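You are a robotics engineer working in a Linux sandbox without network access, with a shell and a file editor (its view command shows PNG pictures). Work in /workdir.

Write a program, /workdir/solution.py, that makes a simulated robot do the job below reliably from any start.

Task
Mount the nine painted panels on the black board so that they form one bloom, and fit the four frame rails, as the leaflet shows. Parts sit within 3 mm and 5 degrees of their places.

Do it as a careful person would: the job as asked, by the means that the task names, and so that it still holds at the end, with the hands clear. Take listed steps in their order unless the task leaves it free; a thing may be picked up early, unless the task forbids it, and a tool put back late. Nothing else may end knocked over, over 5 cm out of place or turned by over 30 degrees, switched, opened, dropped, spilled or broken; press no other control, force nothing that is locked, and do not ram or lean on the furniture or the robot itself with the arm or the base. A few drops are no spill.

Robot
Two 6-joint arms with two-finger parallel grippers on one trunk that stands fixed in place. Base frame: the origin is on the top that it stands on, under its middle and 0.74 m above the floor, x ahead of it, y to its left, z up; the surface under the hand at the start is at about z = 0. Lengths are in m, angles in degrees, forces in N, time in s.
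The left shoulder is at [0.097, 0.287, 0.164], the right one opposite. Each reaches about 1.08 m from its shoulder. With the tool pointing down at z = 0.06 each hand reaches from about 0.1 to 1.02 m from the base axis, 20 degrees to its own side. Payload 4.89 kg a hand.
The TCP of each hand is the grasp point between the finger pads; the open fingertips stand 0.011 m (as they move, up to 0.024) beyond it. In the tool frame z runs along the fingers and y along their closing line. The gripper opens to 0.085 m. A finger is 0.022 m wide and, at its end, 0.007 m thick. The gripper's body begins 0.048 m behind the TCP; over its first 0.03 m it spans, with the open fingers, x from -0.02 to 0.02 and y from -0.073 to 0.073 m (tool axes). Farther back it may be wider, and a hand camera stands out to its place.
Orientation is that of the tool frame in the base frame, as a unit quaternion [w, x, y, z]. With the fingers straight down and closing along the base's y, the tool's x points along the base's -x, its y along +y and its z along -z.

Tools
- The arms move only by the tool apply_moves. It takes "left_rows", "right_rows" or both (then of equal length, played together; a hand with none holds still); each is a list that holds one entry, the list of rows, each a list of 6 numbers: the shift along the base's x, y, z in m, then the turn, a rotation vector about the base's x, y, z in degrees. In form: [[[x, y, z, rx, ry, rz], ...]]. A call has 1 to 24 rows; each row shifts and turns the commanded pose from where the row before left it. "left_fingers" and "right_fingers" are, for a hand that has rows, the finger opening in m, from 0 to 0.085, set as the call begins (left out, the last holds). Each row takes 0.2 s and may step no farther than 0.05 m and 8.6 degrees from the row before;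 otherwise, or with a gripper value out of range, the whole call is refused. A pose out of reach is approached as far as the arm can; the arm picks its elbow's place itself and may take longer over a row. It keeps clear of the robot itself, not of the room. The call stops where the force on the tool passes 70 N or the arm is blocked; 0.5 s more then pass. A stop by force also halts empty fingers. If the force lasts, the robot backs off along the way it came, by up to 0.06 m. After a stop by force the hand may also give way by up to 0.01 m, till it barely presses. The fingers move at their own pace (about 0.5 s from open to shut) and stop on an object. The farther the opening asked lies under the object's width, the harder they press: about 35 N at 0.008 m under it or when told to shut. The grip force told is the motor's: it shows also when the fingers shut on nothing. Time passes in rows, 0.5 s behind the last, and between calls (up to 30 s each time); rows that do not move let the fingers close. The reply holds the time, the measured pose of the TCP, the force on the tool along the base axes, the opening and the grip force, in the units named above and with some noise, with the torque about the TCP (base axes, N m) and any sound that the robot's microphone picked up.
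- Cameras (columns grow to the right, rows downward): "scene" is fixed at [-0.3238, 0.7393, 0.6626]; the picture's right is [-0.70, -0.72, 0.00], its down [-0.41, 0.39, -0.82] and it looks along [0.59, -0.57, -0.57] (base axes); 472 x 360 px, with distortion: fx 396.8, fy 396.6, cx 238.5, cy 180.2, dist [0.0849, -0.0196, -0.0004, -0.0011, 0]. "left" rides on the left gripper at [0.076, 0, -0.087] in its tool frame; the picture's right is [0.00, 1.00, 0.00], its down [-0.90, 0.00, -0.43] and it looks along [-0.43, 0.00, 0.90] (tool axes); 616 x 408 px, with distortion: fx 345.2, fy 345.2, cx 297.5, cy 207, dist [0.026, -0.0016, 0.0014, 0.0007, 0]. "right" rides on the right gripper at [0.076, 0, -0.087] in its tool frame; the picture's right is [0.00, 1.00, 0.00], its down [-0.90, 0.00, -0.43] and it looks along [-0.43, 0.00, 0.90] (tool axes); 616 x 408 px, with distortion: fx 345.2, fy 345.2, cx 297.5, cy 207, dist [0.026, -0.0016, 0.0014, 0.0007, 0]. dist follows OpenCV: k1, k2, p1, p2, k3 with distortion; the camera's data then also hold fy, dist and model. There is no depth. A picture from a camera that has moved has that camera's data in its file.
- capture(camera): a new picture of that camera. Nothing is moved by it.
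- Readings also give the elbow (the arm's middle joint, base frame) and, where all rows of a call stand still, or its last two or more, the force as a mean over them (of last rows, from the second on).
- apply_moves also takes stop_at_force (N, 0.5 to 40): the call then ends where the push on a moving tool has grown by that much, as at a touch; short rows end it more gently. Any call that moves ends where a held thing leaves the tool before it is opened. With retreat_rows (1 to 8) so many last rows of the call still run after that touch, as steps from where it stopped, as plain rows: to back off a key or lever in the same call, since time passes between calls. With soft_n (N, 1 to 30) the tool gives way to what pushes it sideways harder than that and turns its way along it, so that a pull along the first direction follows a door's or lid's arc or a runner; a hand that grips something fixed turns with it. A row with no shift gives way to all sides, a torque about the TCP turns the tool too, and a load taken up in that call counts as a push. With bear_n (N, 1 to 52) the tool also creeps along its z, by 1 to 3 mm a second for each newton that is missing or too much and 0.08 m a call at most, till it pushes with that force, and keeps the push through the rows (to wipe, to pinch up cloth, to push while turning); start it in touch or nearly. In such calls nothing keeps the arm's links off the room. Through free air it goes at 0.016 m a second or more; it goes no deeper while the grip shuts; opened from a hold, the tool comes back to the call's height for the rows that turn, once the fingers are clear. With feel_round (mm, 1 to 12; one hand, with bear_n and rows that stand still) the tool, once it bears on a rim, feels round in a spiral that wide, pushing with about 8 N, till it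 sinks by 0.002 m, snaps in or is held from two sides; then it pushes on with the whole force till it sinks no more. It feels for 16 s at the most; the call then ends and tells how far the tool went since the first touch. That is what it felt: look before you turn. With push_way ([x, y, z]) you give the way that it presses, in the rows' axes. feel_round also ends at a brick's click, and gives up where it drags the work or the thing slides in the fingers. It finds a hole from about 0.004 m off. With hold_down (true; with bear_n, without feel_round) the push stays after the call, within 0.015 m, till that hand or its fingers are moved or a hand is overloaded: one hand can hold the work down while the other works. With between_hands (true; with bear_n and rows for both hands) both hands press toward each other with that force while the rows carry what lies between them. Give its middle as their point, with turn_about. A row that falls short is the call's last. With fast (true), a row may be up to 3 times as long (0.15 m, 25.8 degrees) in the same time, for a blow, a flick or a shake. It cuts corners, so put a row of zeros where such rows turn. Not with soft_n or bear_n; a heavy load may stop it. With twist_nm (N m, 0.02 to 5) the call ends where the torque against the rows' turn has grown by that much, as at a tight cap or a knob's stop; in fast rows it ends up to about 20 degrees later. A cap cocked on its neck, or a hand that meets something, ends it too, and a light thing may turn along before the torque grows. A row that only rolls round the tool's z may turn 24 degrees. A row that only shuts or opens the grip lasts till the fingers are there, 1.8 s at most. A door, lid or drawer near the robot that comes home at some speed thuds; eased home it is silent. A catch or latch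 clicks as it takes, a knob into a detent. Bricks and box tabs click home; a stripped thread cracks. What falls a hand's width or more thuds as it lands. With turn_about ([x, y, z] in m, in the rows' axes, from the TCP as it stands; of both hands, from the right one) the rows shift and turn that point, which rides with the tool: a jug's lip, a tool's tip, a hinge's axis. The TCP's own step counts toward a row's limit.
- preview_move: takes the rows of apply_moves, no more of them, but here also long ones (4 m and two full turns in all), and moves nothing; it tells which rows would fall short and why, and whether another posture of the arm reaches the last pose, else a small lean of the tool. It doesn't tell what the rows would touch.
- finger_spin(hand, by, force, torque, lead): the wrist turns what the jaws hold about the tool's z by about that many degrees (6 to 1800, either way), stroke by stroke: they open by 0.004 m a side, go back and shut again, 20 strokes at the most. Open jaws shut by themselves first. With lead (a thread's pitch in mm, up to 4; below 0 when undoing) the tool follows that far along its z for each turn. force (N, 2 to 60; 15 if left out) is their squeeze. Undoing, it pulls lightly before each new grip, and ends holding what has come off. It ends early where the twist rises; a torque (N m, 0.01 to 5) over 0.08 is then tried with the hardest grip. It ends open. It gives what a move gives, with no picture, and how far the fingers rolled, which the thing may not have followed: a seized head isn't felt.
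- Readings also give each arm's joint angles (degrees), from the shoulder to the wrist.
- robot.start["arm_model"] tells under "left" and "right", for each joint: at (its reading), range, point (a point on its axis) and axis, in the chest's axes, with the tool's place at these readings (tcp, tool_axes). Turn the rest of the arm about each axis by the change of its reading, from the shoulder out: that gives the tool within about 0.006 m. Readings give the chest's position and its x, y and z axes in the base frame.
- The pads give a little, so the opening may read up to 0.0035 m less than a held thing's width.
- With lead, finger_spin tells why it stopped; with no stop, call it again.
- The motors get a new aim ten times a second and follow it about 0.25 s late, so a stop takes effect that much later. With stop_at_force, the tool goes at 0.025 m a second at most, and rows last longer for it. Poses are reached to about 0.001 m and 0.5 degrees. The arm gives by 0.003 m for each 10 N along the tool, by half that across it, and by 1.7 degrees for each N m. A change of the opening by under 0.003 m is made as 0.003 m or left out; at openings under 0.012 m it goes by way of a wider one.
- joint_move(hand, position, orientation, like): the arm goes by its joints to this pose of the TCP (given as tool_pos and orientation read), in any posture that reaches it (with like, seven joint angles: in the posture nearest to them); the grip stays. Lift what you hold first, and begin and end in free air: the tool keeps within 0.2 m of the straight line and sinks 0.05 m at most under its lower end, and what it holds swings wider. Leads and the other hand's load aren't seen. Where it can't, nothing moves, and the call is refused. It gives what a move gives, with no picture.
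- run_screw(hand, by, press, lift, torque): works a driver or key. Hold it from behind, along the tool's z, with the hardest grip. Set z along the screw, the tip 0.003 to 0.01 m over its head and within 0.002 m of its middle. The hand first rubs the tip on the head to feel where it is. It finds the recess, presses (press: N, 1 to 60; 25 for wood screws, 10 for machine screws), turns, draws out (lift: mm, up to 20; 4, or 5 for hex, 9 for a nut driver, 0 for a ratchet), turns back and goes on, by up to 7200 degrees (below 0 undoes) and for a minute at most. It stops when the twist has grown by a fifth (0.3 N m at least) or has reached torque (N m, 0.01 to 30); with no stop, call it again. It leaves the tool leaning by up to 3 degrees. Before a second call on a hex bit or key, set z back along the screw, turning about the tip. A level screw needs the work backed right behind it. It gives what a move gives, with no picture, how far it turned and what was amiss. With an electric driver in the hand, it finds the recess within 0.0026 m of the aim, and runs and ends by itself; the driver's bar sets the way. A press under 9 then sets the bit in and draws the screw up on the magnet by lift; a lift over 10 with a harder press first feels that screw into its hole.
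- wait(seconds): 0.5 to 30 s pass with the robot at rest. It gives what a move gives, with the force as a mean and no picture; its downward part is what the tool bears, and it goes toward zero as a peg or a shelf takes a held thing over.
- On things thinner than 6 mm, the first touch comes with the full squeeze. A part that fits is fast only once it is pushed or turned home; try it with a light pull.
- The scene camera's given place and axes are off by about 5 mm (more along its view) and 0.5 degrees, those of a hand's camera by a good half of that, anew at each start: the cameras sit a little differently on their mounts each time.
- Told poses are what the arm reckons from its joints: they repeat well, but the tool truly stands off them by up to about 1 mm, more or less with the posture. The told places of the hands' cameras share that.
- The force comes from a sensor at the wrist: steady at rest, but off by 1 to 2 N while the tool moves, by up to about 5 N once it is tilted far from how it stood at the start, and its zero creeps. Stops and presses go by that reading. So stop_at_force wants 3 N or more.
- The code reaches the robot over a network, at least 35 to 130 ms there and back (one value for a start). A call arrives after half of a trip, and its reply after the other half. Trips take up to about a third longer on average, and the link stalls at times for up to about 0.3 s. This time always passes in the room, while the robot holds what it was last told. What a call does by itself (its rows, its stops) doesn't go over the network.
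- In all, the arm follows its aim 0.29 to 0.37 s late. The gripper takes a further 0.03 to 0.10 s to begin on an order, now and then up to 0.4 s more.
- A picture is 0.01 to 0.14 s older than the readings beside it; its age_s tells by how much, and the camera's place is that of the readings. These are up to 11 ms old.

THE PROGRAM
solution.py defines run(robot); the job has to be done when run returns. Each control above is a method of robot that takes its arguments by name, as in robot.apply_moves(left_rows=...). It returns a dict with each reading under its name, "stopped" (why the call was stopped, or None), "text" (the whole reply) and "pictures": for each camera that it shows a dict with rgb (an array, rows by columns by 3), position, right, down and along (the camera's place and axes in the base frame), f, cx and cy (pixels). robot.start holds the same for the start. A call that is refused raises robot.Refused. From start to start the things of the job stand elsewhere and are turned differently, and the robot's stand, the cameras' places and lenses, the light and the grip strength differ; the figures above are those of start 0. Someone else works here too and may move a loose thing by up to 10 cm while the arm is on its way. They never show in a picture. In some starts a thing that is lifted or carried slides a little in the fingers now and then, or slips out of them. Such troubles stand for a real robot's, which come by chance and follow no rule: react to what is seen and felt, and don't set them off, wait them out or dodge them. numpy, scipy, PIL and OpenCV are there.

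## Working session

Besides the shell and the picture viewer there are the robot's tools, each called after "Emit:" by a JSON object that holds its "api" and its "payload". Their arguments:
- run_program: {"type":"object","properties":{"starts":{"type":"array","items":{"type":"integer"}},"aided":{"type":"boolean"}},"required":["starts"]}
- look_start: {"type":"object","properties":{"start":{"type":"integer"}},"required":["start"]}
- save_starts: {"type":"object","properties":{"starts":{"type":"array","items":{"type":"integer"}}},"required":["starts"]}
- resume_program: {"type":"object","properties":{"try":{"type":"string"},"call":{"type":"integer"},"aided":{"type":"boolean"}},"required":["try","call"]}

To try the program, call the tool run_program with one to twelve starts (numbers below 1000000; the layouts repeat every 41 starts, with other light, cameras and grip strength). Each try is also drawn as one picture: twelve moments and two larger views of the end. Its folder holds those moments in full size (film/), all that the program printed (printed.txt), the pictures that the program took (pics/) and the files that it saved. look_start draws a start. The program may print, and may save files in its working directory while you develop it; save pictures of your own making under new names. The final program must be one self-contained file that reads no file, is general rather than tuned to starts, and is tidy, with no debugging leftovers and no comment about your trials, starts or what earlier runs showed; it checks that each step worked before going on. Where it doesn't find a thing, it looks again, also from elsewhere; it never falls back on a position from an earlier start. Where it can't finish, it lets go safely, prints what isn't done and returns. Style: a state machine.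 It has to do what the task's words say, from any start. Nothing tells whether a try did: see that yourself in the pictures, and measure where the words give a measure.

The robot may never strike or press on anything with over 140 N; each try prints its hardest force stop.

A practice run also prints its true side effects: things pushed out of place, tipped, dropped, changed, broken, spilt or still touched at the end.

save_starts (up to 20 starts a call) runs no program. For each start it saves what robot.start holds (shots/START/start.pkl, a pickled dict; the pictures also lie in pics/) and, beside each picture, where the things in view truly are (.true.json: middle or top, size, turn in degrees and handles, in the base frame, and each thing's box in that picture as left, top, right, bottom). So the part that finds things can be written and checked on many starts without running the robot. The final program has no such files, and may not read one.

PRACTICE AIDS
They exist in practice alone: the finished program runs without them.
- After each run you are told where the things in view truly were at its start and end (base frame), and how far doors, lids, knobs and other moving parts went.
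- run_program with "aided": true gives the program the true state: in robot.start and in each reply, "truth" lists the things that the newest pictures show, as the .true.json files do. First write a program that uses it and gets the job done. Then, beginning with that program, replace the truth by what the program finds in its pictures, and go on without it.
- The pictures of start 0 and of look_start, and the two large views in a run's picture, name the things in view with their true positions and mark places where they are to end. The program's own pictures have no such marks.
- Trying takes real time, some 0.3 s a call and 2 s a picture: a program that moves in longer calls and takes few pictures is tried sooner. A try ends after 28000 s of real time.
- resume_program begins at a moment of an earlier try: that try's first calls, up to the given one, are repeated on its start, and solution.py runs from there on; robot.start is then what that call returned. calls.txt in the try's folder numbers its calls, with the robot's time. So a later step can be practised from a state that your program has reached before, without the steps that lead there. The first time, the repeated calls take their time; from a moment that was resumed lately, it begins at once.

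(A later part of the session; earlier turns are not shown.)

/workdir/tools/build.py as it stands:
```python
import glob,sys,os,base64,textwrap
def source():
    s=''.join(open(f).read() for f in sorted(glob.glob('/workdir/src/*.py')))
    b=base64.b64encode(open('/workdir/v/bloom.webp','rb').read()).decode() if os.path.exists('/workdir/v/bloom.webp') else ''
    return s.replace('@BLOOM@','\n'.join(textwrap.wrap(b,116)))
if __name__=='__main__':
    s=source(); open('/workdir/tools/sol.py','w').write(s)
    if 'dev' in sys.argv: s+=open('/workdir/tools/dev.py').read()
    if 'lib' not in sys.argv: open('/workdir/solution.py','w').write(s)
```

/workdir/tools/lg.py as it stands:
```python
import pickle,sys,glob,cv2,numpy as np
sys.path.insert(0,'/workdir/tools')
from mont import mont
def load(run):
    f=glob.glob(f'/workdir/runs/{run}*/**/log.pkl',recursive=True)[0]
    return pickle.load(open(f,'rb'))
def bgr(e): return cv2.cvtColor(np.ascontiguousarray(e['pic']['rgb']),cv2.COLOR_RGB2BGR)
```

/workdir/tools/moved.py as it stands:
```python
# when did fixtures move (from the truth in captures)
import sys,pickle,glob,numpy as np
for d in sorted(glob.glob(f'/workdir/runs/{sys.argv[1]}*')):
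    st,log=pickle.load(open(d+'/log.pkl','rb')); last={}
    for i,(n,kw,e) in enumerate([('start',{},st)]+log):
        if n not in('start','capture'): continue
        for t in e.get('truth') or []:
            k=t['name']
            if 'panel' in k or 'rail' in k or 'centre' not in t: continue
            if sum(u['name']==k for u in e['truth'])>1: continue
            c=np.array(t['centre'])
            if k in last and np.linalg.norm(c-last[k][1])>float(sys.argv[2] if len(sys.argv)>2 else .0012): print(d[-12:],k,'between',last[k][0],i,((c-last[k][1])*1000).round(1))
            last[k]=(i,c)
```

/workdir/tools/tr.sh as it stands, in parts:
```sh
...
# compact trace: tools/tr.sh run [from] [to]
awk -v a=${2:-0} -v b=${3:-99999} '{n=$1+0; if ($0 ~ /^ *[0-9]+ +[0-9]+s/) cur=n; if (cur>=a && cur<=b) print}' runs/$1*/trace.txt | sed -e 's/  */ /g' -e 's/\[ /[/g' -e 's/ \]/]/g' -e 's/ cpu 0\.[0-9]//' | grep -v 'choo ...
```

Emit:
{"api": "run_program", "payload": {"starts": [410,412,416,417,419,420,421,422,423,424,426,428], "aided": true}}

```text
start 410: the program ran to its end; ended at 721 s after 454 calls; force stops 0; side effects: none; picture: runs/022_start410/film.png
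truly, at the start (base frame, m): painted panel middle [0.109, 0.105, 0.009], turned -2.0 degrees; painted panel middle [0.26, 0.517, 0.009], turned -77.0 degrees; painted panel middle [0.437, 0.055, 0.009], turned -148.0 degrees; painted panel middle [0.438, 0.24, 0.009], turned -113.0 degrees; painted panel middle [0.179, 0.354, 0.009], turned 140.0 degrees; painted panel middle [0.1, 0.201, 0.009], turned 38.0 degrees; painted panel middle [0.406, 0.388, 0.009], turned -149.0 degrees; painted panel middle [0.335, 0.333, 0.009], turned 120.0 degrees; painted panel middle [0.441, 0.129, 0.009], turned -111.0 degrees; short frame rail middle [0.339, -0.081, 0.011], turned -1.0 degrees; long frame rail middle [0.375, -0.168, 0.011], turned 0.0 degrees; short frame rail middle [0.351, -0.302, 0.011], turned -4.0 degrees; long frame rail middle [0.212, -0.21, 0.011], turned -5.0 degrees; framing leaflet middle [0.607, 0.139, 0.133], turned -94.0 degrees; back board middle [0.282, 0.08, 0.016], turned -90.0 degrees; poured clock face middle [0.287, -0.38, 0.034], turned -70.0 degrees
truly, at the end (base frame, m): painted panel middle [0.338, 0.145, 0.018], turned -90.0 degrees; painted panel middle [0.338, 0.085, 0.018], turned -90.0 degrees; painted panel middle [0.338, 0.019, 0.018], turned -89.0 degrees; painted panel middle [0.277, 0.144, 0.018], turned -90.0 degrees; painted panel middle [0.277, 0.085, 0.018], turned -90.0 degrees; painted panel middle [0.278, 0.019, 0.018], turned -90.0 degrees; painted panel middle [0.221, 0.144, 0.018], turned -90.0 degrees; painted panel middle [0.222, 0.084, 0.018], turned -90.0 degrees; painted panel middle [0.222, 0.019, 0.018], turned -91.0 degrees; short frame rail middle [0.283, -0.026, 0.02], turned 0.0 degrees; long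 frame rail middle [0.381, 0.08, 0.02], turned 90.0 degrees; short frame rail middle [0.281, 0.185, 0.02], turned 0.0 degrees; long frame rail middle [0.184, 0.079, 0.02], turned -90.0 degrees; back board middle [0.282, 0.079, 0.016], turned -90.0 degrees; framing leaflet middle [0.607, 0.139, 0.133], turned -94.0 degrees
454 calls 721.2 s; misses 0 presses 0 | grasp: the fingers did not close on panel 4 / All panels and rails are seated.

start 412: the program ran to its end; ended at 875 s after 522 calls; force stops 0; side effects: none; picture: runs/022_start412/film.png
truly, at the start (base frame, m): painted panel middle [0.499, -0.179, 0.009], turned 87.0 degrees; painted panel middle [0.155, 0.342, 0.009], turned -103.0 degrees; painted panel middle [0.462, 0.304, 0.009], turned -125.0 degrees; painted panel middle [0.243, 0.298, 0.009], turned -166.0 degrees; painted panel middle [0.134, 0.215, 0.009], turned 91.0 degrees; painted panel middle [0.3, 0.167, 0.009], turned -138.0 degrees; painted panel middle [0.386, 0.23, 0.009], turned 85.0 degrees; painted panel middle [0.371, 0.309, 0.009], turned 111.0 degrees; painted panel middle [0.153, 0.114, 0.009], turned 156.0 degrees; short frame rail middle [0.297, -0.25, 0.011], turned 1.0 degrees; long frame rail middle [0.362, -0.302, 0.011], turned 4.0 degrees; short frame rail middle [0.347, -0.355, 0.011], turned 177.0 degrees; long frame rail middle [0.359, -0.44, 0.011], turned 173.0 degrees; framing leaflet middle [0.66, -0.062, 0.133], turned -84.0 degrees; poured clock face middle [0.337, -0.53, 0.034], turned -70.0 degrees; back board middle [0.332, -0.07, 0.016], turned -90.0 degrees
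truly, at the end (base frame, m): painted panel middle [0.387, -0.005, 0.018], turned -90.0 degrees; painted panel middle [0.387, -0.065, 0.018], turned -89.0 degrees; painted panel middle [0.388, -0.13, 0.018], turned -89.0 degrees; painted panel middle [0.326, -0.005, 0.018], turned -90.0 degrees; painted panel middle [0.327, -0.065, 0.018], turned -90.0 degrees; painted panel middle [0.327, -0.131, 0.018], turned -90.0 degrees; painted panel middle [0.272, -0.006, 0.018], turned -90.0 degrees; painted panel middle [0.272, -0.065, 0.018], turned -90.0 degrees; painted panel middle [0.273, -0.131, 0.018], turned -90.0 degrees; short frame rail middle [0.333, -0.176, 0.02], turned 0.0 degrees; long frame rail middle [0.43, -0.07, 0.02], turned 90.0 degrees; short frame rail middle [0.332, 0.035, 0.02], turned -180.0 degrees; long frame rail middle [0.234, -0.071, 0.02], turned 90.0 degrees; back board middle [0.332, -0.07, 0.016], turned -90.0 degrees; framing leaflet middle [0.66, -0.062, 0.133], turned -84.0 degrees
522 calls 875.0 s; misses 0 presses 0 | All panels and rails are seated.

start 416: the program ran to its end; ended at 702 s after 450 calls; force stops 0; side effects: none; picture: runs/022_start416/film.png
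truly, at the start (base frame, m): painted panel middle [0.022, 0.268, 0.009], turned -80.0 degrees; painted panel middle [0.161, 0.053, 0.009], turned 164.0 degrees; painted panel middle [0.413, 0.487, 0.009], turned -73.0 degrees; painted panel middle [0.145, 0.27, 0.009], turned -101.0 degrees; painted panel middle [0.415, 0.234, 0.009], turned 88.0 degrees; painted panel middle [0.327, 0.427, 0.009], turned -131.0 degrees; painted panel middle [0.212, 0.278, 0.009], turned 89.0 degrees; painted panel middle [0.294, 0.229, 0.009], turned -32.0 degrees; painted panel middle [0.53, 0.312, 0.009], turned -151.0 degrees; short frame rail middle [0.318, -0.151, 0.011], turned 5.0 degrees; long frame rail middle [0.349, -0.202, 0.011], turned 3.0 degrees; short frame rail middle [0.312, -0.255, 0.011], turned 2.0 degrees; long frame rail middle [0.332, -0.295, 0.011], turned 0.0 degrees; framing leaflet middle [0.628, 0.006, 0.133], turned -88.0 degrees; back board middle [0.332, 0.03, 0.016], turned -90.0 degrees
truly, at the end (base frame, m): painted panel middle [0.387, 0.095, 0.018], turned -89.0 degrees; painted panel middle [0.387, 0.035, 0.018], turned -89.0 degrees; painted panel middle [0.388, -0.03, 0.018], turned -90.0 degrees; painted panel middle [0.327, 0.095, 0.018], turned -90.0 degrees; painted panel middle [0.327, 0.035, 0.018], turned -89.0 degrees; painted panel middle [0.327, -0.03, 0.018], turned -90.0 degrees; painted panel middle [0.272, 0.094, 0.018], turned -89.0 degrees; painted panel middle [0.271, 0.034, 0.018], turned -90.0 degrees; painted panel middle [0.272, -0.031, 0.018], turned -90.0 degrees; short frame rail middle [0.333, -0.076, 0.02], turned 0.0 degrees; long frame rail middle [0.43, 0.03, 0.02], turned 90.0 degrees; short frame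 rail middle [0.332, 0.135, 0.02], turned 0.0 degrees; long frame rail middle [0.234, 0.029, 0.02], turned 91.0 degrees; framing leaflet middle [0.628, 0.006, 0.133], turned -88.0 degrees; back board middle [0.332, 0.03, 0.016], turned -90.0 degrees
450 calls 701.8 s; misses 0 presses 0 | align: the right arm did not get through: stopped in row 3 (right hand): the held thing le / All panels and rails are seated.

start 417: the program ran to its end; ended at 657 s after 431 calls; force stops 0; side effects: none; picture: runs/022_start417/film.png
truly, at the start (base frame, m): painted panel middle [0.461, 0.21, 0.009], turned -86.0 degrees; painted panel middle [0.222, 0.457, 0.009], turned -7.0 degrees; painted panel middle [0.114, 0.11, 0.009], turned 19.0 degrees; painted panel middle [0.404, 0.329, 0.009], turned -126.0 degrees; painted panel middle [0.56, 0.294, 0.009], turned -149.0 degrees; painted panel middle [0.42, 0.429, 0.009], turned 153.0 degrees; painted panel middle [0.512, 0.084, 0.009], turned 95.0 degrees; short frame rail middle [0.342, -0.133, 0.011], turned 8.0 degrees; long frame rail middle [0.322, -0.195, 0.011], turned 174.0 degrees; short frame rail middle [0.341, -0.245, 0.011], turned 2.0 degrees; long frame rail middle [0.326, -0.291, 0.011], turned 3.0 degrees; framing leaflet middle [0.649, 0.013, 0.133], turned -88.0 degrees; back board middle [0.332, 0.03, 0.016], turned -90.0 degrees
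truly, at the end (base frame, m): painted panel middle [0.387, 0.096, 0.018], turned -90.0 degrees; painted panel middle [0.387, 0.036, 0.018], turned -90.0 degrees; painted panel middle [0.387, -0.03, 0.018], turned -90.0 degrees; painted panel middle [0.327, 0.096, 0.018], turned -90.0 degrees; painted panel middle [0.326, 0.036, 0.018], turned -90.0 degrees; painted panel middle [0.326, -0.029, 0.018], turned -90.0 degrees; painted panel middle [0.271, 0.096, 0.018], turned -90.0 degrees; painted panel middle [0.271, 0.036, 0.018], turned -90.0 degrees; painted panel middle [0.271, -0.03, 0.018], turned -90.0 degrees; short frame rail middle [0.331, -0.075, 0.02], turned 0.0 degrees; long frame rail middle [0.233, 0.03, 0.02], turned -90.0 degrees; short frame rail middle [0.332, 0.136, 0.02], turned 0.0 degrees; long frame rail middle [0.43, 0.031, 0.02], turned 90.0 degrees; back board middle [0.331, 0.031, 0.016], turned -90.0 degrees; poured clock face middle [0.337, -0.43, 0.034], turned -70.0 degrees; drying puck middle [0.337, -0.43, 0.015], turned -90.0 degrees
431 calls 656.7 s; misses 0 presses 0 | All panels and rails are seated.

start 419: the program ran to its end; ended at 673 s after 433 calls; force stops 0; side effects: none; picture: runs/022_start419/film.png
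truly, at the start (base frame, m): painted panel middle [0.183, 0.16, 0.009], turned 160.0 degrees; painted panel middle [0.178, 0.397, 0.009], turned 70.0 degrees; painted panel middle [0.438, 0.48, 0.009], turned 132.0 degrees; painted panel middle [0.486, 0.016, 0.009], turned -9.0 degrees; painted panel middle [0.163, 0.294, 0.009], turned -23.0 degrees; painted panel middle [0.304, 0.341, 0.009], turned -99.0 degrees; painted panel middle [0.149, 0.074, 0.009], turned -40.0 degrees; painted panel middle [0.579, 0.352, 0.009], turned 42.0 degrees; painted panel middle [0.406, 0.319, 0.009], turned -80.0 degrees; short frame rail middle [0.362, -0.128, 0.011], turned 172.0 degrees; long frame rail middle [0.3, -0.184, 0.011], turned 177.0 degrees; short frame rail middle [0.288, -0.228, 0.011], turned 1.0 degrees; long frame rail middle [0.35, -0.329, 0.011], turned -16.0 degrees; framing leaflet middle [0.654, -0.003, 0.133], turned -87.0 degrees; poured clock face middle [0.337, -0.43, 0.034], turned -70.0 degrees; back board middle [0.332, 0.03, 0.016], turned -90.0 degrees
truly, at the end (base frame, m): painted panel middle [0.387, 0.096, 0.018], turned -90.0 degrees; painted panel middle [0.387, 0.036, 0.018], turned -90.0 degrees; painted panel middle [0.387, -0.029, 0.018], turned -90.0 degrees; painted panel middle [0.327, 0.096, 0.018], turned -90.0 degrees; painted panel middle [0.327, 0.036, 0.018], turned -90.0 degrees; painted panel middle [0.327, -0.029, 0.018], turned -90.0 degrees; painted panel middle [0.271, 0.095, 0.018], turned -91.0 degrees; painted panel middle [0.272, 0.036, 0.018], turned -90.0 degrees; painted panel middle [0.272, -0.029, 0.018], turned -89.0 degrees; short frame rail middle [0.332, -0.075, 0.02], turned -180.0 degrees;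 long frame rail middle [0.234, 0.03, 0.02], turned -90.0 degrees; short frame rail middle [0.331, 0.136, 0.02], turned 0.0 degrees; long frame rail middle [0.429, 0.032, 0.02], turned -90.0 degrees; back board middle [0.332, 0.031, 0.016], turned -90.0 degrees; framing leaflet middle [0.654, -0.003, 0.133], turned -87.0 degrees
433 calls 672.6 s; misses 0 presses 0 | All panels and rails are seated.

start 420: the program ran to its end; ended at 760 s after 459 calls; force stops 0; side effects: none; picture: runs/022_start420/film.png
truly, at the start (base frame, m): painted panel middle [0.432, 0.318, 0.009], turned 48.0 degrees; painted panel middle [0.287, 0.575, 0.009], turned 112.0 degrees; painted panel middle [0.451, 0.426, 0.009], turned -111.0 degrees; painted panel middle [0.204, 0.297, 0.009], turned -100.0 degrees; painted panel middle [0.344, 0.292, 0.009], turned -175.0 degrees; painted panel middle [0.221, 0.44, 0.009], turned -13.0 degrees; painted panel middle [0.429, 0.567, 0.009], turned -7.0 degrees; painted panel middle [0.506, 0.153, 0.009], turned 38.0 degrees; painted panel middle [0.329, 0.42, 0.009], turned -119.0 degrees; short frame rail middle [0.368, -0.039, 0.011], turned 3.0 degrees; long frame rail middle [0.425, -0.094, 0.011], turned -6.0 degrees; short frame rail middle [0.247, -0.151, 0.011], turned -6.0 degrees; long frame rail middle [0.226, -0.247, 0.011], turned 176.0 degrees; back board middle [0.332, 0.13, 0.016], turned -90.0 degrees; framing leaflet middle [0.675, 0.207, 0.133], turned -88.0 degrees
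truly, at the end (base frame, m): painted panel middle [0.388, 0.195, 0.018], turned -91.0 degrees; painted panel middle [0.388, 0.135, 0.018], turned -90.0 degrees; painted panel middle [0.388, 0.07, 0.018], turned -90.0 degrees; painted panel middle [0.328, 0.195, 0.018], turned -90.0 degrees; painted panel middle [0.328, 0.135, 0.018], turned -90.0 degrees; painted panel middle [0.327, 0.07, 0.018], turned -90.0 degrees; painted panel middle [0.272, 0.195, 0.018], turned -88.0 degrees; painted panel middle [0.272, 0.135, 0.018], turned -90.0 degrees; painted panel middle [0.272, 0.07, 0.018], turned -90.0 degrees; short frame rail middle [0.332, 0.024, 0.02], turned 0.0 degrees; long frame rail middle [0.431, 0.13, 0.02], turned -90.0 degrees; short frame rail middle [0.333, 0.235, 0.02], turned 0.0 degrees; long frame rail middle [0.234, 0.131, 0.02], turned 90.0 degrees; back board middle [0.332, 0.13, 0.016], turned -90.0 degrees; framing leaflet middle [0.675, 0.207, 0.133], turned -88.0 degrees
459 calls 760.3 s; misses 0 presses 0 | carry: the left arm did not get through: stopped in row 8 (left hand): the held thing left / All panels and rails are seated.

start 421: the program ran to its end; ended at 717 s after 464 calls; force stops 0; side effects: none; picture: runs/022_start421/film.png
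truly, at the start (base frame, m): painted panel middle [0.165, 0.334, 0.009], turned 95.0 degrees; painted panel middle [0.208, 0.229, 0.009], turned 174.0 degrees; painted panel middle [0.43, 0.18, 0.009], turned -124.0 degrees; painted panel middle [0.329, 0.135, 0.009], turned -94.0 degrees; painted panel middle [0.247, 0.124, 0.009], turned 73.0 degrees; painted panel middle [0.491, 0.083, 0.009], turned -160.0 degrees; painted panel middle [0.502, 0.283, 0.009], turned -133.0 degrees; painted panel middle [0.366, 0.271, 0.009], turned -19.0 degrees; painted panel middle [0.119, 0.066, 0.009], turned 72.0 degrees; short frame rail middle [0.324, -0.23, 0.011], turned 5.0 degrees; long frame rail middle [0.283, -0.293, 0.011], turned 5.0 degrees; short frame rail middle [0.401, -0.353, 0.011], turned -1.0 degrees; long frame rail middle [0.332, -0.395, 0.011], turned 0.0 degrees; framing leaflet middle [0.675, -0.025, 0.133], turned -91.0 degrees; back board middle [0.332, -0.07, 0.016], turned -90.0 degrees
truly, at the end (base frame, m): painted panel middle [0.387, -0.006, 0.018], turned -92.0 degrees; painted panel middle [0.387, -0.066, 0.018], turned -90.0 degrees; painted panel middle [0.387, -0.13, 0.018], turned -90.0 degrees; painted panel middle [0.326, -0.005, 0.018], turned -90.0 degrees; painted panel middle [0.326, -0.066, 0.018], turned -90.0 degrees; painted panel middle [0.327, -0.13, 0.018], turned -90.0 degrees; painted panel middle [0.27, -0.005, 0.018], turned -89.0 degrees; painted panel middle [0.271, -0.065, 0.018], turned -90.0 degrees; painted panel middle [0.271, -0.131, 0.018], turned -90.0 degrees; short frame rail middle [0.331, -0.176, 0.02], turned 0.0 degrees; long frame rail middle [0.233, -0.07, 0.02], turned 90.0 degrees; short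 frame rail middle [0.331, 0.035, 0.02], turned 0.0 degrees; long frame rail middle [0.43, -0.071, 0.02], turned -90.0 degrees; back board middle [0.331, -0.071, 0.016], turned -90.0 degrees; framing leaflet middle [0.675, -0.025, 0.133], turned -91.0 degrees
464 calls 717.1 s; misses 0 presses 0 | All panels and rails are seated.

start 422: the program ran to its end; ended at 726 s after 465 calls; force stops 0; side effects: none; picture: runs/022_start422/film.png
truly, at the start (base frame, m): painted panel middle [0.361, 0.161, 0.009], turned -4.0 degrees; painted panel middle [0.207, 0.23, 0.009], turned -169.0 degrees; painted panel middle [0.464, 0.334, 0.009], turned 130.0 degrees; painted panel middle [0.371, 0.346, 0.009], turned -99.0 degrees; painted panel middle [0.229, 0.366, 0.009], turned -113.0 degrees; painted panel middle [0.335, 0.261, 0.009], turned 35.0 degrees; painted panel middle [0.475, 0.108, 0.009], turned -120.0 degrees; painted panel middle [0.44, 0.229, 0.009], turned 85.0 degrees; painted panel middle [0.479, 0.025, 0.009], turned -68.0 degrees; short frame rail middle [0.246, -0.217, 0.011], turned 1.0 degrees; long frame rail middle [0.354, -0.294, 0.011], turned 2.0 degrees; short frame rail middle [0.415, -0.338, 0.011], turned 4.0 degrees; long frame rail middle [0.451, -0.41, 0.011], turned -13.0 degrees; framing leaflet middle [0.654, -0.07, 0.133], turned -95.0 degrees; poured clock face middle [0.337, -0.53, 0.034], turned -70.0 degrees; back board middle [0.332, -0.07, 0.016], turned -90.0 degrees
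truly, at the end (base frame, m): painted panel middle [0.387, -0.006, 0.018], turned -90.0 degrees; painted panel middle [0.387, -0.066, 0.018], turned -90.0 degrees; painted panel middle [0.387, -0.131, 0.018], turned -90.0 degrees; painted panel middle [0.327, -0.006, 0.018], turned -90.0 degrees; painted panel middle [0.327, -0.066, 0.018], turned -90.0 degrees; painted panel middle [0.326, -0.13, 0.018], turned -90.0 degrees; painted panel middle [0.271, -0.006, 0.018], turned -91.0 degrees; painted panel middle [0.271, -0.065, 0.018], turned -90.0 degrees; painted panel middle [0.271, -0.13, 0.018], turned -90.0 degrees; short frame rail middle [0.331, -0.176, 0.02], turned 0.0 degrees; long frame rail middle [0.43, -0.072, 0.02], turned 90.0 degrees; short frame rail middle [0.332, 0.035, 0.02], turned 0.0 degrees; long frame rail middle [0.233, -0.07, 0.02], turned -90.0 degrees; back board middle [0.332, -0.071, 0.016], turned -90.0 degrees; framing leaflet middle [0.654, -0.07, 0.133], turned -95.0 degrees
465 calls 725.5 s; misses 1 presses 0 | grasp: the fingers met something on the way down to short rail / All panels and rails are seated.

start 423: the program ran to its end; ended at 764 s after 492 calls; force stops 0; side effects: none; picture: runs/022_start423/film.png
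truly, at the start (base frame, m): painted panel middle [0.393, 0.413, 0.009], turned 8.0 degrees; painted panel middle [0.287, 0.467, 0.009], turned -3.0 degrees; painted panel middle [0.21, 0.299, 0.009], turned -133.0 degrees; painted panel middle [0.489, 0.381, 0.009], turned -11.0 degrees; painted panel middle [0.49, 0.169, 0.009], turned -92.0 degrees; painted panel middle [0.505, 0.264, 0.009], turned -116.0 degrees; painted panel middle [0.122, 0.176, 0.009], turned 34.0 degrees; short frame rail middle [0.254, -0.052, 0.011], turned -3.0 degrees; long frame rail middle [0.318, -0.099, 0.011], turned -2.0 degrees; short frame rail middle [0.314, -0.146, 0.011], turned 1.0 degrees; long frame rail middle [0.157, -0.209, 0.011], turned -167.0 degrees; framing leaflet middle [0.668, 0.09, 0.133], turned -91.0 degrees; back board middle [0.332, 0.13, 0.016], turned -90.0 degrees
truly, at the end (base frame, m): painted panel middle [0.387, 0.195, 0.018], turned -90.0 degrees; painted panel middle [0.387, 0.135, 0.018], turned -90.0 degrees; painted panel middle [0.387, 0.07, 0.018], turned -90.0 degrees; painted panel middle [0.327, 0.196, 0.018], turned -90.0 degrees; painted panel middle [0.327, 0.135, 0.018], turned -90.0 degrees; painted panel middle [0.327, 0.071, 0.018], turned -90.0 degrees; painted panel middle [0.272, 0.196, 0.018], turned -90.0 degrees; painted panel middle [0.272, 0.136, 0.018], turned -90.0 degrees; painted panel middle [0.271, 0.071, 0.018], turned -89.0 degrees; short frame rail middle [0.331, 0.025, 0.02], turned 0.0 degrees; long frame rail middle [0.234, 0.131, 0.02], turned -90.0 degrees; short frame rail middle [0.332, 0.236, 0.02], turned 0.0 degrees; long frame rail middle [0.429, 0.13, 0.02], turned -90.0 degrees; back board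 middle [0.332, 0.131, 0.016], turned -90.0 degrees; framing leaflet middle [0.668, 0.09, 0.133], turned -91.0 degrees
492 calls 764.1 s; misses 0 presses 0 | grasp: the fingers did not close on panel 3 / grasp: the fingers met something on the way down to short rail / carry: the left arm did not get through: stopped in row 5 (left hand): the held thing left / All panels and rails are seated.

start 424: the program ran to its end; ended at 897 s after 526 calls; force stops 0; side effects: none; picture: runs/022_start424/film.png
truly, at the start (base frame, m): painted panel middle [0.16, 0.072, 0.009], turned 80.0 degrees; painted panel middle [0.17, 0.325, 0.009], turned 167.0 degrees; painted panel middle [0.381, 0.214, 0.009], turned 25.0 degrees; painted panel middle [0.252, 0.241, 0.009], turned -37.0 degrees; painted panel middle [0.491, 0.19, 0.009], turned 77.0 degrees; painted panel middle [0.415, 0.316, 0.009], turned -149.0 degrees; painted panel middle [0.146, 0.191, 0.009], turned 134.0 degrees; painted panel middle [0.445, 0.412, 0.009], turned -133.0 degrees; painted panel middle [0.516, 0.321, 0.009], turned 88.0 degrees; short frame rail middle [0.371, -0.134, 0.011], turned -7.0 degrees; long frame rail middle [0.466, -0.193, 0.011], turned 6.0 degrees; short frame rail middle [0.254, -0.246, 0.011], turned -4.0 degrees; long frame rail middle [0.367, -0.326, 0.011], turned 170.0 degrees; framing leaflet middle [0.657, 0.067, 0.133], turned -90.0 degrees; poured clock face middle [0.337, -0.43, 0.034], turned -70.0 degrees; back board middle [0.332, 0.03, 0.016], turned -90.0 degrees
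truly, at the end (base frame, m): painted panel middle [0.388, 0.095, 0.018], turned -90.0 degrees; painted panel middle [0.388, 0.035, 0.018], turned -90.0 degrees; painted panel middle [0.388, -0.03, 0.018], turned -90.0 degrees; painted panel middle [0.327, 0.095, 0.018], turned -90.0 degrees; painted panel middle [0.327, 0.035, 0.018], turned -90.0 degrees; painted panel middle [0.328, -0.03, 0.018], turned -90.0 degrees; painted panel middle [0.272, 0.095, 0.018], turned -91.0 degrees; painted panel middle [0.272, 0.035, 0.018], turned -90.0 degrees; painted panel middle [0.273, -0.031, 0.018], turned -90.0 degrees; short frame rail middle [0.333, -0.075, 0.02], turned 0.0 degrees; long frame rail middle [0.431, 0.03, 0.02], turned 90.0 degrees; short frame rail middle [0.333, 0.135, 0.02], turned 0.0 degrees; long frame rail middle [0.234, 0.029, 0.02], turned -90.0 degrees; poured clock face middle [0.337, -0.43, 0.034], turned -70.0 degrees; drying puck middle [0.337, -0.43, 0.015], turned -90.0 degrees; clock case middle [0.357, -0.65, 0.021], turned -90.0 degrees
526 calls 897.1 s; misses 0 presses 0 | lift: the left arm did not get through: stopped in row 4 (left hand): the held thing left  / All panels and rails are seated.

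start 426: the program ran to its end; ended at 706 s after 480 calls; force stops 0; side effects: none; picture: runs/022_start426/film.png
truly, at the start (base frame, m): painted panel middle [0.454, 0.32, 0.009], turned -78.0 degrees; painted panel middle [0.076, 0.288, 0.009], turned -113.0 degrees; painted panel middle [0.296, 0.319, 0.009], turned -51.0 degrees; painted panel middle [0.442, 0.186, 0.009], turned -99.0 degrees; painted panel middle [0.419, 0.458, 0.009], turned -61.0 degrees; painted panel middle [0.324, 0.403, 0.009], turned -47.0 degrees; painted panel middle [0.093, 0.175, 0.009], turned 2.0 degrees; short frame rail middle [0.203, -0.138, 0.011], turned 4.0 degrees; long frame rail middle [0.234, -0.208, 0.011], turned 2.0 degrees; short frame rail middle [0.24, -0.262, 0.011], turned 0.0 degrees; long frame rail middle [0.396, -0.322, 0.011], turned 12.0 degrees; framing leaflet middle [0.608, 0.135, 0.133], turned -86.0 degrees; back board middle [0.282, 0.03, 0.016], turned -90.0 degrees
truly, at the end (base frame, m): painted panel middle [0.337, 0.095, 0.018], turned -90.0 degrees; painted panel middle [0.337, 0.035, 0.018], turned -90.0 degrees; painted panel middle [0.337, -0.03, 0.018], turned -90.0 degrees; painted panel middle [0.278, 0.096, 0.018], turned -90.0 degrees; painted panel middle [0.277, 0.035, 0.018], turned -90.0 degrees; painted panel middle [0.277, -0.03, 0.018], turned -90.0 degrees; painted panel middle [0.221, 0.095, 0.018], turned -90.0 degrees; painted panel middle [0.221, 0.035, 0.018], turned -90.0 degrees; painted panel middle [0.222, -0.03, 0.018], turned -90.0 degrees; short frame rail middle [0.282, -0.075, 0.02], turned 0.0 degrees; long frame rail middle [0.184, 0.031, 0.02], turned 90.0 degrees; short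 frame rail middle [0.282, 0.136, 0.02], turned 180.0 degrees; long frame rail middle [0.38, 0.03, 0.02], turned 90.0 degrees; back board middle [0.282, 0.031, 0.016], turned -90.0 degrees; poured clock face middle [0.287, -0.43, 0.034], turned -70.0 degrees; drying puck middle [0.287, -0.43, 0.015], turned -90.0 degrees
480 calls 705.6 s; misses 0 presses 0 | lift: the right arm did not get through: stopped in row 5 (right hand): the held thing lef / All panels and rails are seated.

start 428: the program ran to its end; ended at 734 s after 459 calls; force stops 0; side effects: none; picture: runs/022_start428/film.png
truly, at the start (base frame, m): painted panel middle [0.38, 0.092, 0.009], turned -125.0 degrees; painted panel middle [0.397, 0.189, 0.009], turned 122.0 degrees; painted panel middle [0.478, 0.166, 0.009], turned -13.0 degrees; painted panel middle [0.155, 0.306, 0.009], turned -118.0 degrees; painted panel middle [0.188, 0.218, 0.009], turned -93.0 degrees; painted panel middle [0.453, 0.35, 0.009], turned 47.0 degrees; painted panel middle [0.222, 0.116, 0.009], turned 2.0 degrees; painted panel middle [0.475, 0.085, 0.009], turned -81.0 degrees; painted panel middle [0.15, -0.166, 0.009], turned -34.0 degrees; short frame rail middle [0.28, -0.22, 0.011], turned 0.0 degrees; long frame rail middle [0.322, -0.291, 0.011], turned 4.0 degrees; short frame rail middle [0.314, -0.345, 0.011], turned 6.0 degrees; long frame rail middle [0.372, -0.411, 0.011], turned 176.0 degrees; framing leaflet middle [0.664, -0.076, 0.133], turned -91.0 degrees; poured clock face middle [0.337, -0.53, 0.034], turned -70.0 degrees; back board middle [0.332, -0.07, 0.016], turned -90.0 degrees
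truly, at the end (base frame, m): painted panel middle [0.387, -0.005, 0.018], turned -91.0 degrees; painted panel middle [0.387, -0.065, 0.018], turned -90.0 degrees; painted panel middle [0.387, -0.129, 0.018], turned -90.0 degrees; painted panel middle [0.326, -0.005, 0.018], turned -90.0 degrees; painted panel middle [0.326, -0.065, 0.018], turned -90.0 degrees; painted panel middle [0.327, -0.13, 0.018], turned -90.0 degrees; painted panel middle [0.271, -0.005, 0.018], turned -88.0 degrees; painted panel middle [0.271, -0.065, 0.018], turned -90.0 degrees; painted panel middle [0.271, -0.13, 0.018], turned -89.0 degrees; short frame rail middle [0.332, -0.175, 0.02], turned 0.0 degrees; long frame rail middle [0.234, -0.07, 0.02], turned 90.0 degrees; short frame rail middle [0.331, 0.036, 0.02], turned 0.0 degrees; long frame rail middle [0.43, -0.069, 0.02], turned 90.0 degrees; back board middle [0.331, -0.07, 0.016], turned -90.0 degrees; framing leaflet middle [0.664, -0.076, 0.133], turned -91.0 degrees
459 calls 733.5 s; misses 0 presses 0 | All panels and rails are seated.
```

```bash
cd /workdir; ls runs/022_start410; for s in 410 422 423; do echo "== $s"; grep -B4 -A6 -E "^grasp:" runs/022_start$s/trace.txt | sed -e 's/  */ /g' | cut -c1-170; done; python3 tools/moved.py 022 | grep -v "back board"; python3 tools/clear.py 022 | cut -c1-100
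```

```text
calls.txt
film
film.png
log.pkl
pics
printed.txt
solution.py
trace.txt
== 410
 184 300s cpu 0.3 verify>choose panel 7 err [-0.3 0. -0. ] 0.3 tilt 1.7/0 | off [-0.2 0.3 -0. ] [-0.5 -1.6 0.3] max 0.7 0.6
 186 300s cpu 0.0 choose>plan panel 4 try 1
 186 300s cpu 0.1 plan>approach left panel 4 at [0.437 0.239 0.009] w 0.038 tilt 0 cost 0.0 open 0.060 out 0.000 rel 0.0 SEAT
 186 305s cpu 0.4 approach>grasp err [-0.7 0.1 -0.3] -0.3 tilt 0.0/0
grasp: the fingers did not close on panel 4
 195 311s cpu 0.0 recover>let_go 
 195 314s cpu 0.0 let_go>choose 
 197 314s cpu 0.0 choose>seek panel 4 try 1
 197 320s cpu 0.5 seek>choose missing 
 201 320s cpu 0.0 choose>plan panel 4 try 2
 201 320s cpu 0.1 plan>approach left panel 4 at [0.391 0.267 0.009] w 0.038 tilt 0 cost 0.0 open 0.060 out 0.000 rel 0.0 SEAT
== 422
 310 449s cpu 0.5 verify>choose panel 5 err [ 0.8 0. -0.4] -0.2 tilt 0.6/0 | off [ 0.5 0.1 -0.4] [-0. -0.6 0.1] max 0.7 -0.1
 312 449s cpu 0.0 choose>plan right short rail try 1
 312 449s cpu 0.4 plan>approach left short rail at [ 0.246 -0.216 0.011] w 0.018 tilt 0 cost 1.4 open 0.040 out 0.000 rel 0.0055 SEAT
 312 459s cpu 0.5 approach>grasp err [-0.1 -0.6 -0.3] 0.0 tilt 0.0/0
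grasp: the fingers met something on the way down to short rail
 321 462s cpu 0.0 recover>let_go 
 321 464s cpu 0.0 let_go>choose 
 322 464s cpu 0.0 choose>seek right short rail try 1
 322 486s cpu 3.1 seek>choose missing 
 333 486s cpu 0.0 choose>plan right short rail try 2
 333 486s cpu 0.4 plan>approach right short rail at [ 0.199 -0.244 0.011] w 0.018 tilt 0 cost 3.0 open 0.040 out 0.000 rel 0.0 SEAT
== 423
 156 249s cpu 0.8 verify>choose panel 7 err [-0. -0.1 -0.1] 0.1 tilt 1.2/0 | off [-0.6 0. -0.1] [-0.4 -1.2 0. ] max 0.8 0.4
 158 249s cpu 0.0 choose>plan panel 3 try 1
 158 249s cpu 0.1 plan>approach left panel 3 at [0.289 0.47 0.009] w 0.043 tilt 10 cost 1.0 open 0.065 out 0.000 rel 0.0 SEAT
 158 260s cpu 0.7 approach>grasp err [ 0.7 -0.4 -0.2] -0.7 tilt 0.0/0
grasp: the fingers did not close on panel 3
 169 266s cpu 0.0 recover>let_go 
 169 270s cpu 0.0 let_go>choose 
 171 270s cpu 0.0 choose>seek panel 3 try 1
 171 276s cpu 0.8 seek>choose missing long rail
 175 276s cpu 0.0 choose>plan panel 3 try 2
 175 276s cpu 0.1 plan>approach left panel 3 at [0.359 0.477 0.009] w 0.048 tilt 0 cost 0.0 open 0.070 out 0.000 rel 0.0 SEAT
--
 361 566s cpu 2.1 verify>choose right short rail err [-0.2 -0. -0.3] -0.0 tilt 0.2/0 | off [-0.6 0.1 -0.3] [ 0. 0.4 -179.8] max 0.8 -0.2
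 365 566s cpu 0.0 choose>plan left short rail try 1
 365 566s cpu 0.4 plan>approach left short rail at [ 0.314 -0.146 0.011] w 0.018 tilt 0 cost 1.4 open 0.040 out 0.000 rel 0.0055 SEAT
 365 582s cpu 1.9 approach>grasp err [ 0.1 0.5 -0.3] 0.4 tilt 0.0/0
grasp: the fingers met something on the way down to short rail
 376 587s cpu 0.0 recover>let_go 
 376 589s cpu 0.0 let_go>choose 
 377 589s cpu 0.0 choose>seek left short rail try 1
 377 594s cpu 1.7 seek>choose missing 
 381 594s cpu 0.0 choose>plan left short rail try 2
 381 594s cpu 0.4 plan>approach left short rail at [ 0.314 -0.146 0.011] w 0.018 tilt 10 cost 2.1 open 0.040 out 0.000 rel 0.003 SEAT
022_start410 framing leaflet [(36, 92, 'ball[-0.007 -0.036  0.014]'), (39, 93, 'ball[-0.007 -0.025  
022_start410 clock leaflet [(69, 369, 'ball[-0.007 -0.013  0.021]'), (69, 371, 'ball[-0.007 -0.013  
022_start412 framing leaflet [(27, 350, 'link6'), (28, 347, 'link6'), (29, 351, 'link6'), (34, 139, 
022_start412 clock leaflet [(93, 492, 'ball[-0.007 -0.012  0.021]'), (94, 493, 'ball[-0.007 -0.012  
022_start416 framing leaflet [(30, 144, 'ball[-0.05  0.   -0.11]'), (30, 145, 'ball[-0.05  0.   -0.1
022_start417 framing leaflet [(18, 237, 'ball[-0.05  0.   -0.11]'), (18, 238, 'ball[-0.05  0.   -0.1
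022_start419 framing leaflet [(31, 189, 'ball[-0.004 -0.04   0.009]'), (38, 190, 'ball[-0.004 -0.029
022_start420 framing leaflet [(44, 210, 'ball[0.007 0.031 0.017]'), (47, 211, 'ball[0.007 0.02  0.02
022_start420 clock leaflet [(168, 175, 'ball[-0.05  0.   -0.11]'), (187, 396, 'ball[ 0.    -0.044 -0
022_start421 framing leaflet [(44, 241, 'ball[-0.004  0.045  0.006]'), (49, 242, 'ball[-0.004  0.034
022_start422 framing leaflet [(54, 146, 'ball[-0.007 -0.039  0.013]'), (55, 147, 'ball[-0.007 -0.028
022_start423 framing leaflet [(33, 232, 'ball[-0.004 -0.037  0.01 ]'), (39, 233, 'ball[-0.004 -0.026
022_start424 framing leaflet [(22, 171, 'ball[ 0.     0.047 -0.05 ]'), (24, 172, 'ball[ 0.     0.042
022_start424 clock leaflet [(156, 388, 'ball[-0.05  0.   -0.11]'), (160, 384, 'ball[-0.05  0.   -0.1
022_start426 framing leaflet [(29, 131, 'ball[-0.007 -0.022  0.019]'), (30, 130, 'ball[-0.007 -0.034
022_start426 clock leaflet [(106, 452, 'ball[-0.007 -0.013  0.021]'), (108, 453, 'ball[-0.007 -0.013
022_start428 framing leaflet [(53, 214, 'ball[-0.004  0.037  0.01 ]'), (60, 215, 'ball[-0.004  0.026
```

```bash
cd /workdir && cat tools/moved.py tools/t.py tools/calls.py
```

```text
# when did fixtures move (from the truth in captures)
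import sys,pickle,glob,numpy as np
for d in sorted(glob.glob(f'/workdir/runs/{sys.argv[1]}*')):
    st,log=pickle.load(open(d+'/log.pkl','rb')); last={}
    for i,(n,kw,e) in enumerate([('start',{},st)]+log):
        if n not in('start','capture'): continue
        for t in e.get('truth') or []:
            k=t['name']
            if 'panel' in k or 'rail' in k or 'centre' not in t: continue
            if sum(u['name']==k for u in e['truth'])>1: continue
            c=np.array(t['centre'])
            if k in last and np.linalg.norm(c-last[k][1])>float(sys.argv[2] if len(sys.argv)>2 else .0012): print(d[-12:],k,'between',last[k][0],i,((c-last[k][1])*1000).round(1))
            last[k]=(i,c)
import sys; sys.path.insert(0,'/workdir/tools')
import build; open('/workdir/tools/sol.py','w').write(build.source())
from sol import *
from lg import load,bgr,mont
import pickle,json,glob,time,re
np.set_printoptions(precision=3,suppress=True,linewidth=170)
def start(k): return pickle.load(open(f'/workdir/shots/{k}/start.pkl','rb'))
def draw(view,items,scale=1.5,mask=True,others=()):
    im=cv2.cvtColor((view.rgb*view.balance).clip(0,255).astype(np.uint8),cv2.COLOR_RGB2BGR)
    im=cv2.resize(im,None,fx=scale,fy=scale,interpolation=cv2.INTER_CUBIC)
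    if mask:
        c,_=cv2.findContours(cv2.resize(view.clear,None,fx=scale,fy=scale).round().astype(np.uint8),cv2.RETR_LIST,cv2.CHAIN_APPROX_SIMPLE); cv2.drawContours(im,c,-1,(0,255,255),1)
    for it in items:
        m,f=it[:2]; ch=unhidden(view,m,f,others)[1]; ch=ch[edge_weights(m,eyes_in(view,f[None]))[0,ch]>0]
        for u in view.project(m.edge_points[ch],f):
            if np.abs(u).max()<5000: cv2.circle(im,tuple(np.round(((u+.5)*scale-.5)*16).astype(int)),14,(255,0,255),-1,cv2.LINE_AA,4)
        if len(it)>2:
            u=view.project(np.zeros((1,3)),f)[0]*scale
            if np.abs(u).max()<5000: cv2.putText(im,it[2],tuple(u.astype(int)),0,.45,(0,0,0),3); cv2.putText(im,it[2],tuple(u.astype(int)),0,.45,(255,255,255),1)
    return im
SIZES={(round(w*1000),round(d*1000)):(r,c) for r,(x,d) in enumerate(ROWS) for c,(y,w) in enumerate(COLUMNS)}
def tpanel(t): return SIZES[round(t['size'][0]*1000),round(t['size'][1]*1000)],flat_pose(*t['centre'],t['yaw']+90)
PAN,SHORT,LONG=kit_models(); BOARD,CLOCK,LEAF=board_model(),clock_model(),leaflet_model()
def tthing(t):
    n=t['name']; c=t['centre']
    if n=='painted panel': rc,f=tpanel(t); return PAN[rc],f
    if n=='short frame rail': return SHORT,flat_pose(*c,t['yaw'])
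    if n=='long frame rail': return LONG,flat_pose(*c,t['yaw'])
    if n=='back board': return BOARD,flat_pose(c[0],c[1],0,t['yaw']+90)
    if n=='poured clock face': return CLOCK,flat_pose(c[0],c[1],0,0)
    if n=='framing leaflet': return LEAF,flat_pose(c[0],c[1],0,t['yaw']+90)
def tthings(truth): return [x for x in map(tthing,truth) if x]
def views(run,k,cal=None):
    L=load(run); arms={h:Arm(h,start(k)) for h in('left','right')}; V=[]
    if cal: arms['left'].correction,arms['left'].board=pickle.load(open(cal,'rb'))
    for e in L:
        a=arms[e['cam']]; a.opening=e.get('opening',.085); v=View(e['pic'],a); tc=v.table_colour()
        if tc is not None: v.balance=np.float32(TABLE_RGB/tc)
        V.append(v)
    return L,V
def unpack(e):
    e=dict(e)
    if 'pictures' in e: e['pictures']={c:{k:(cv2.imdecode(v,1) if k=='rgb' else v) for k,v in p.items()} for c,p in e['pictures'].items()}
    return e
def runviews(run,only=None):
    """dict call number -> View (with .truth), calibrations read from printed.txt"""
    d=glob.glob(f'/workdir/runs/{run}*')[0]; st,log=pickle.load(open(d+'/log.pkl','rb')); arms={h:Arm(h,st) for h in('left','right')}
    for l in open(d+('/trace.txt' if run>'012' else '/printed.txt')):
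        m=re.match(r'\s+(left|right) (\[.*)',l)
        if m and 'none' not in l:
            x=np.array(re.findall(r'-?\d+\.\d*',m[2]),float).reshape(4,3); arms[m[1]].mount=(CAMERA_MOUNT if run>'012' else arms[m[1]].mount)@pose(x[0]/1000,x[1]); arms[m[1]].board=pose(x[2]/1000,x[3])
    V={}
    for i,(name,kw,e) in enumerate(log,1):
        if 'left_tool_pos' in e:
            for a in arms.values(): a.read(e)
        if name=='capture' and (only is None or i in only):
            a=arms[kw['camera']]; o=arms['left' if a.name=='right' else 'right']
            v=View(unpack(e)['pictures'][a.name],a,np.concatenate([a.links()[:4],o.links(),POST]),0.8*np.r_[LINK_RADII[:4],LINK_RADII,POST_RADII]); tc=v.table_colour()
            if tc is not None: a.balance=TABLE_RGB/tc
            v.balance=np.float32(a.balance); v.truth=e.get('truth'); v.cam=camera_pose(e['pictures'][a.name]); v.tc=tc; v.n=i; V[i]=v
    return V
def sheet(V,items=lambda v:[],cols=3,scale=.85,out='/workdir/v/a.png'):
    ims=[]
    for v in V:
        im=draw(v,items(v),scale); cv2.putText(im,f'{v.n} {v.arm.name}',(6,16),0,.55,(0,0,255),2); ims.append(im)
    mont(ims,cols,1,out)
def plan_view(TT,label='',S=650,y0=None):
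    b=[f for m,f in TT if m.name=='board'][0]; y0=b[1,3]+.55
    im=np.full((int(.85*S),int(1.15*S),3),235,np.uint8); px=lambda P:np.c_[(y0-P[:,1])*S,(.78-P[:,0])*S].round().astype(np.int32)
    for y in(.42,-.42): cv2.circle(im,tuple(px(np.array([[.06,y]]))[0]),int(.075*S),(90,90,90),-1)
    cv2.circle(im,tuple(px(np.zeros((1,2)))[0]),int(.045*S),(90,90,90),-1)
    for m,f in TT:
        for s in m.solids: cv2.polylines(im,[cv2.convexHull(px(s.at(f).corners))],True,(0,0,0),1)
        cv2.putText(im,m.name[-1] if m.patterned else m.name[0],tuple(px(f[None,:2,3])[0]+[-4,4]),0,.45,(0,0,255),1)
    cv2.putText(im,label,(5,20),0,.7,(255,0,0),2); return im
import sys,pickle,glob,numpy as np
np.set_printoptions(precision=1,suppress=True,linewidth=200)
st,log=pickle.load(open(glob.glob(f'/workdir/runs/{sys.argv[1]}*')[0]+'/log.pkl','rb'))
off=int(sys.argv[4]) if len(sys.argv)>4 else 0
for i in range(int(sys.argv[2]),int(sys.argv[3])+1):
    n,kw,e=log[i-1-off]
    h=next((k[:-5] for k in kw if k.endswith('_rows')),None)
    if n=='apply_moves':
        r=np.array(kw[h+'_rows'][0]); print(i,e['time'],h,len(r),r.sum(0)*[1e3,1e3,1e3,1,1,1],{k:(round(v,4) if isinstance(v,float) else v) for k,v in kw.items() if 'rows' not in k},'->',np.array(e[h+'_tool_pos'])*1e3,e[h+'_orientation'],'F',e[h+'_contact_force'],'T',e[h+'_ft_torque'],'w',e[h+'_width'],e[h+'_grasp_force'],(e['stopped'] or '')[:90],[l for l in e['text'].split('\n') if 'sound' in l or 'heard' in l])
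    else: print(i,n,e['text'][:150] if n=='preview_move' else '')
```

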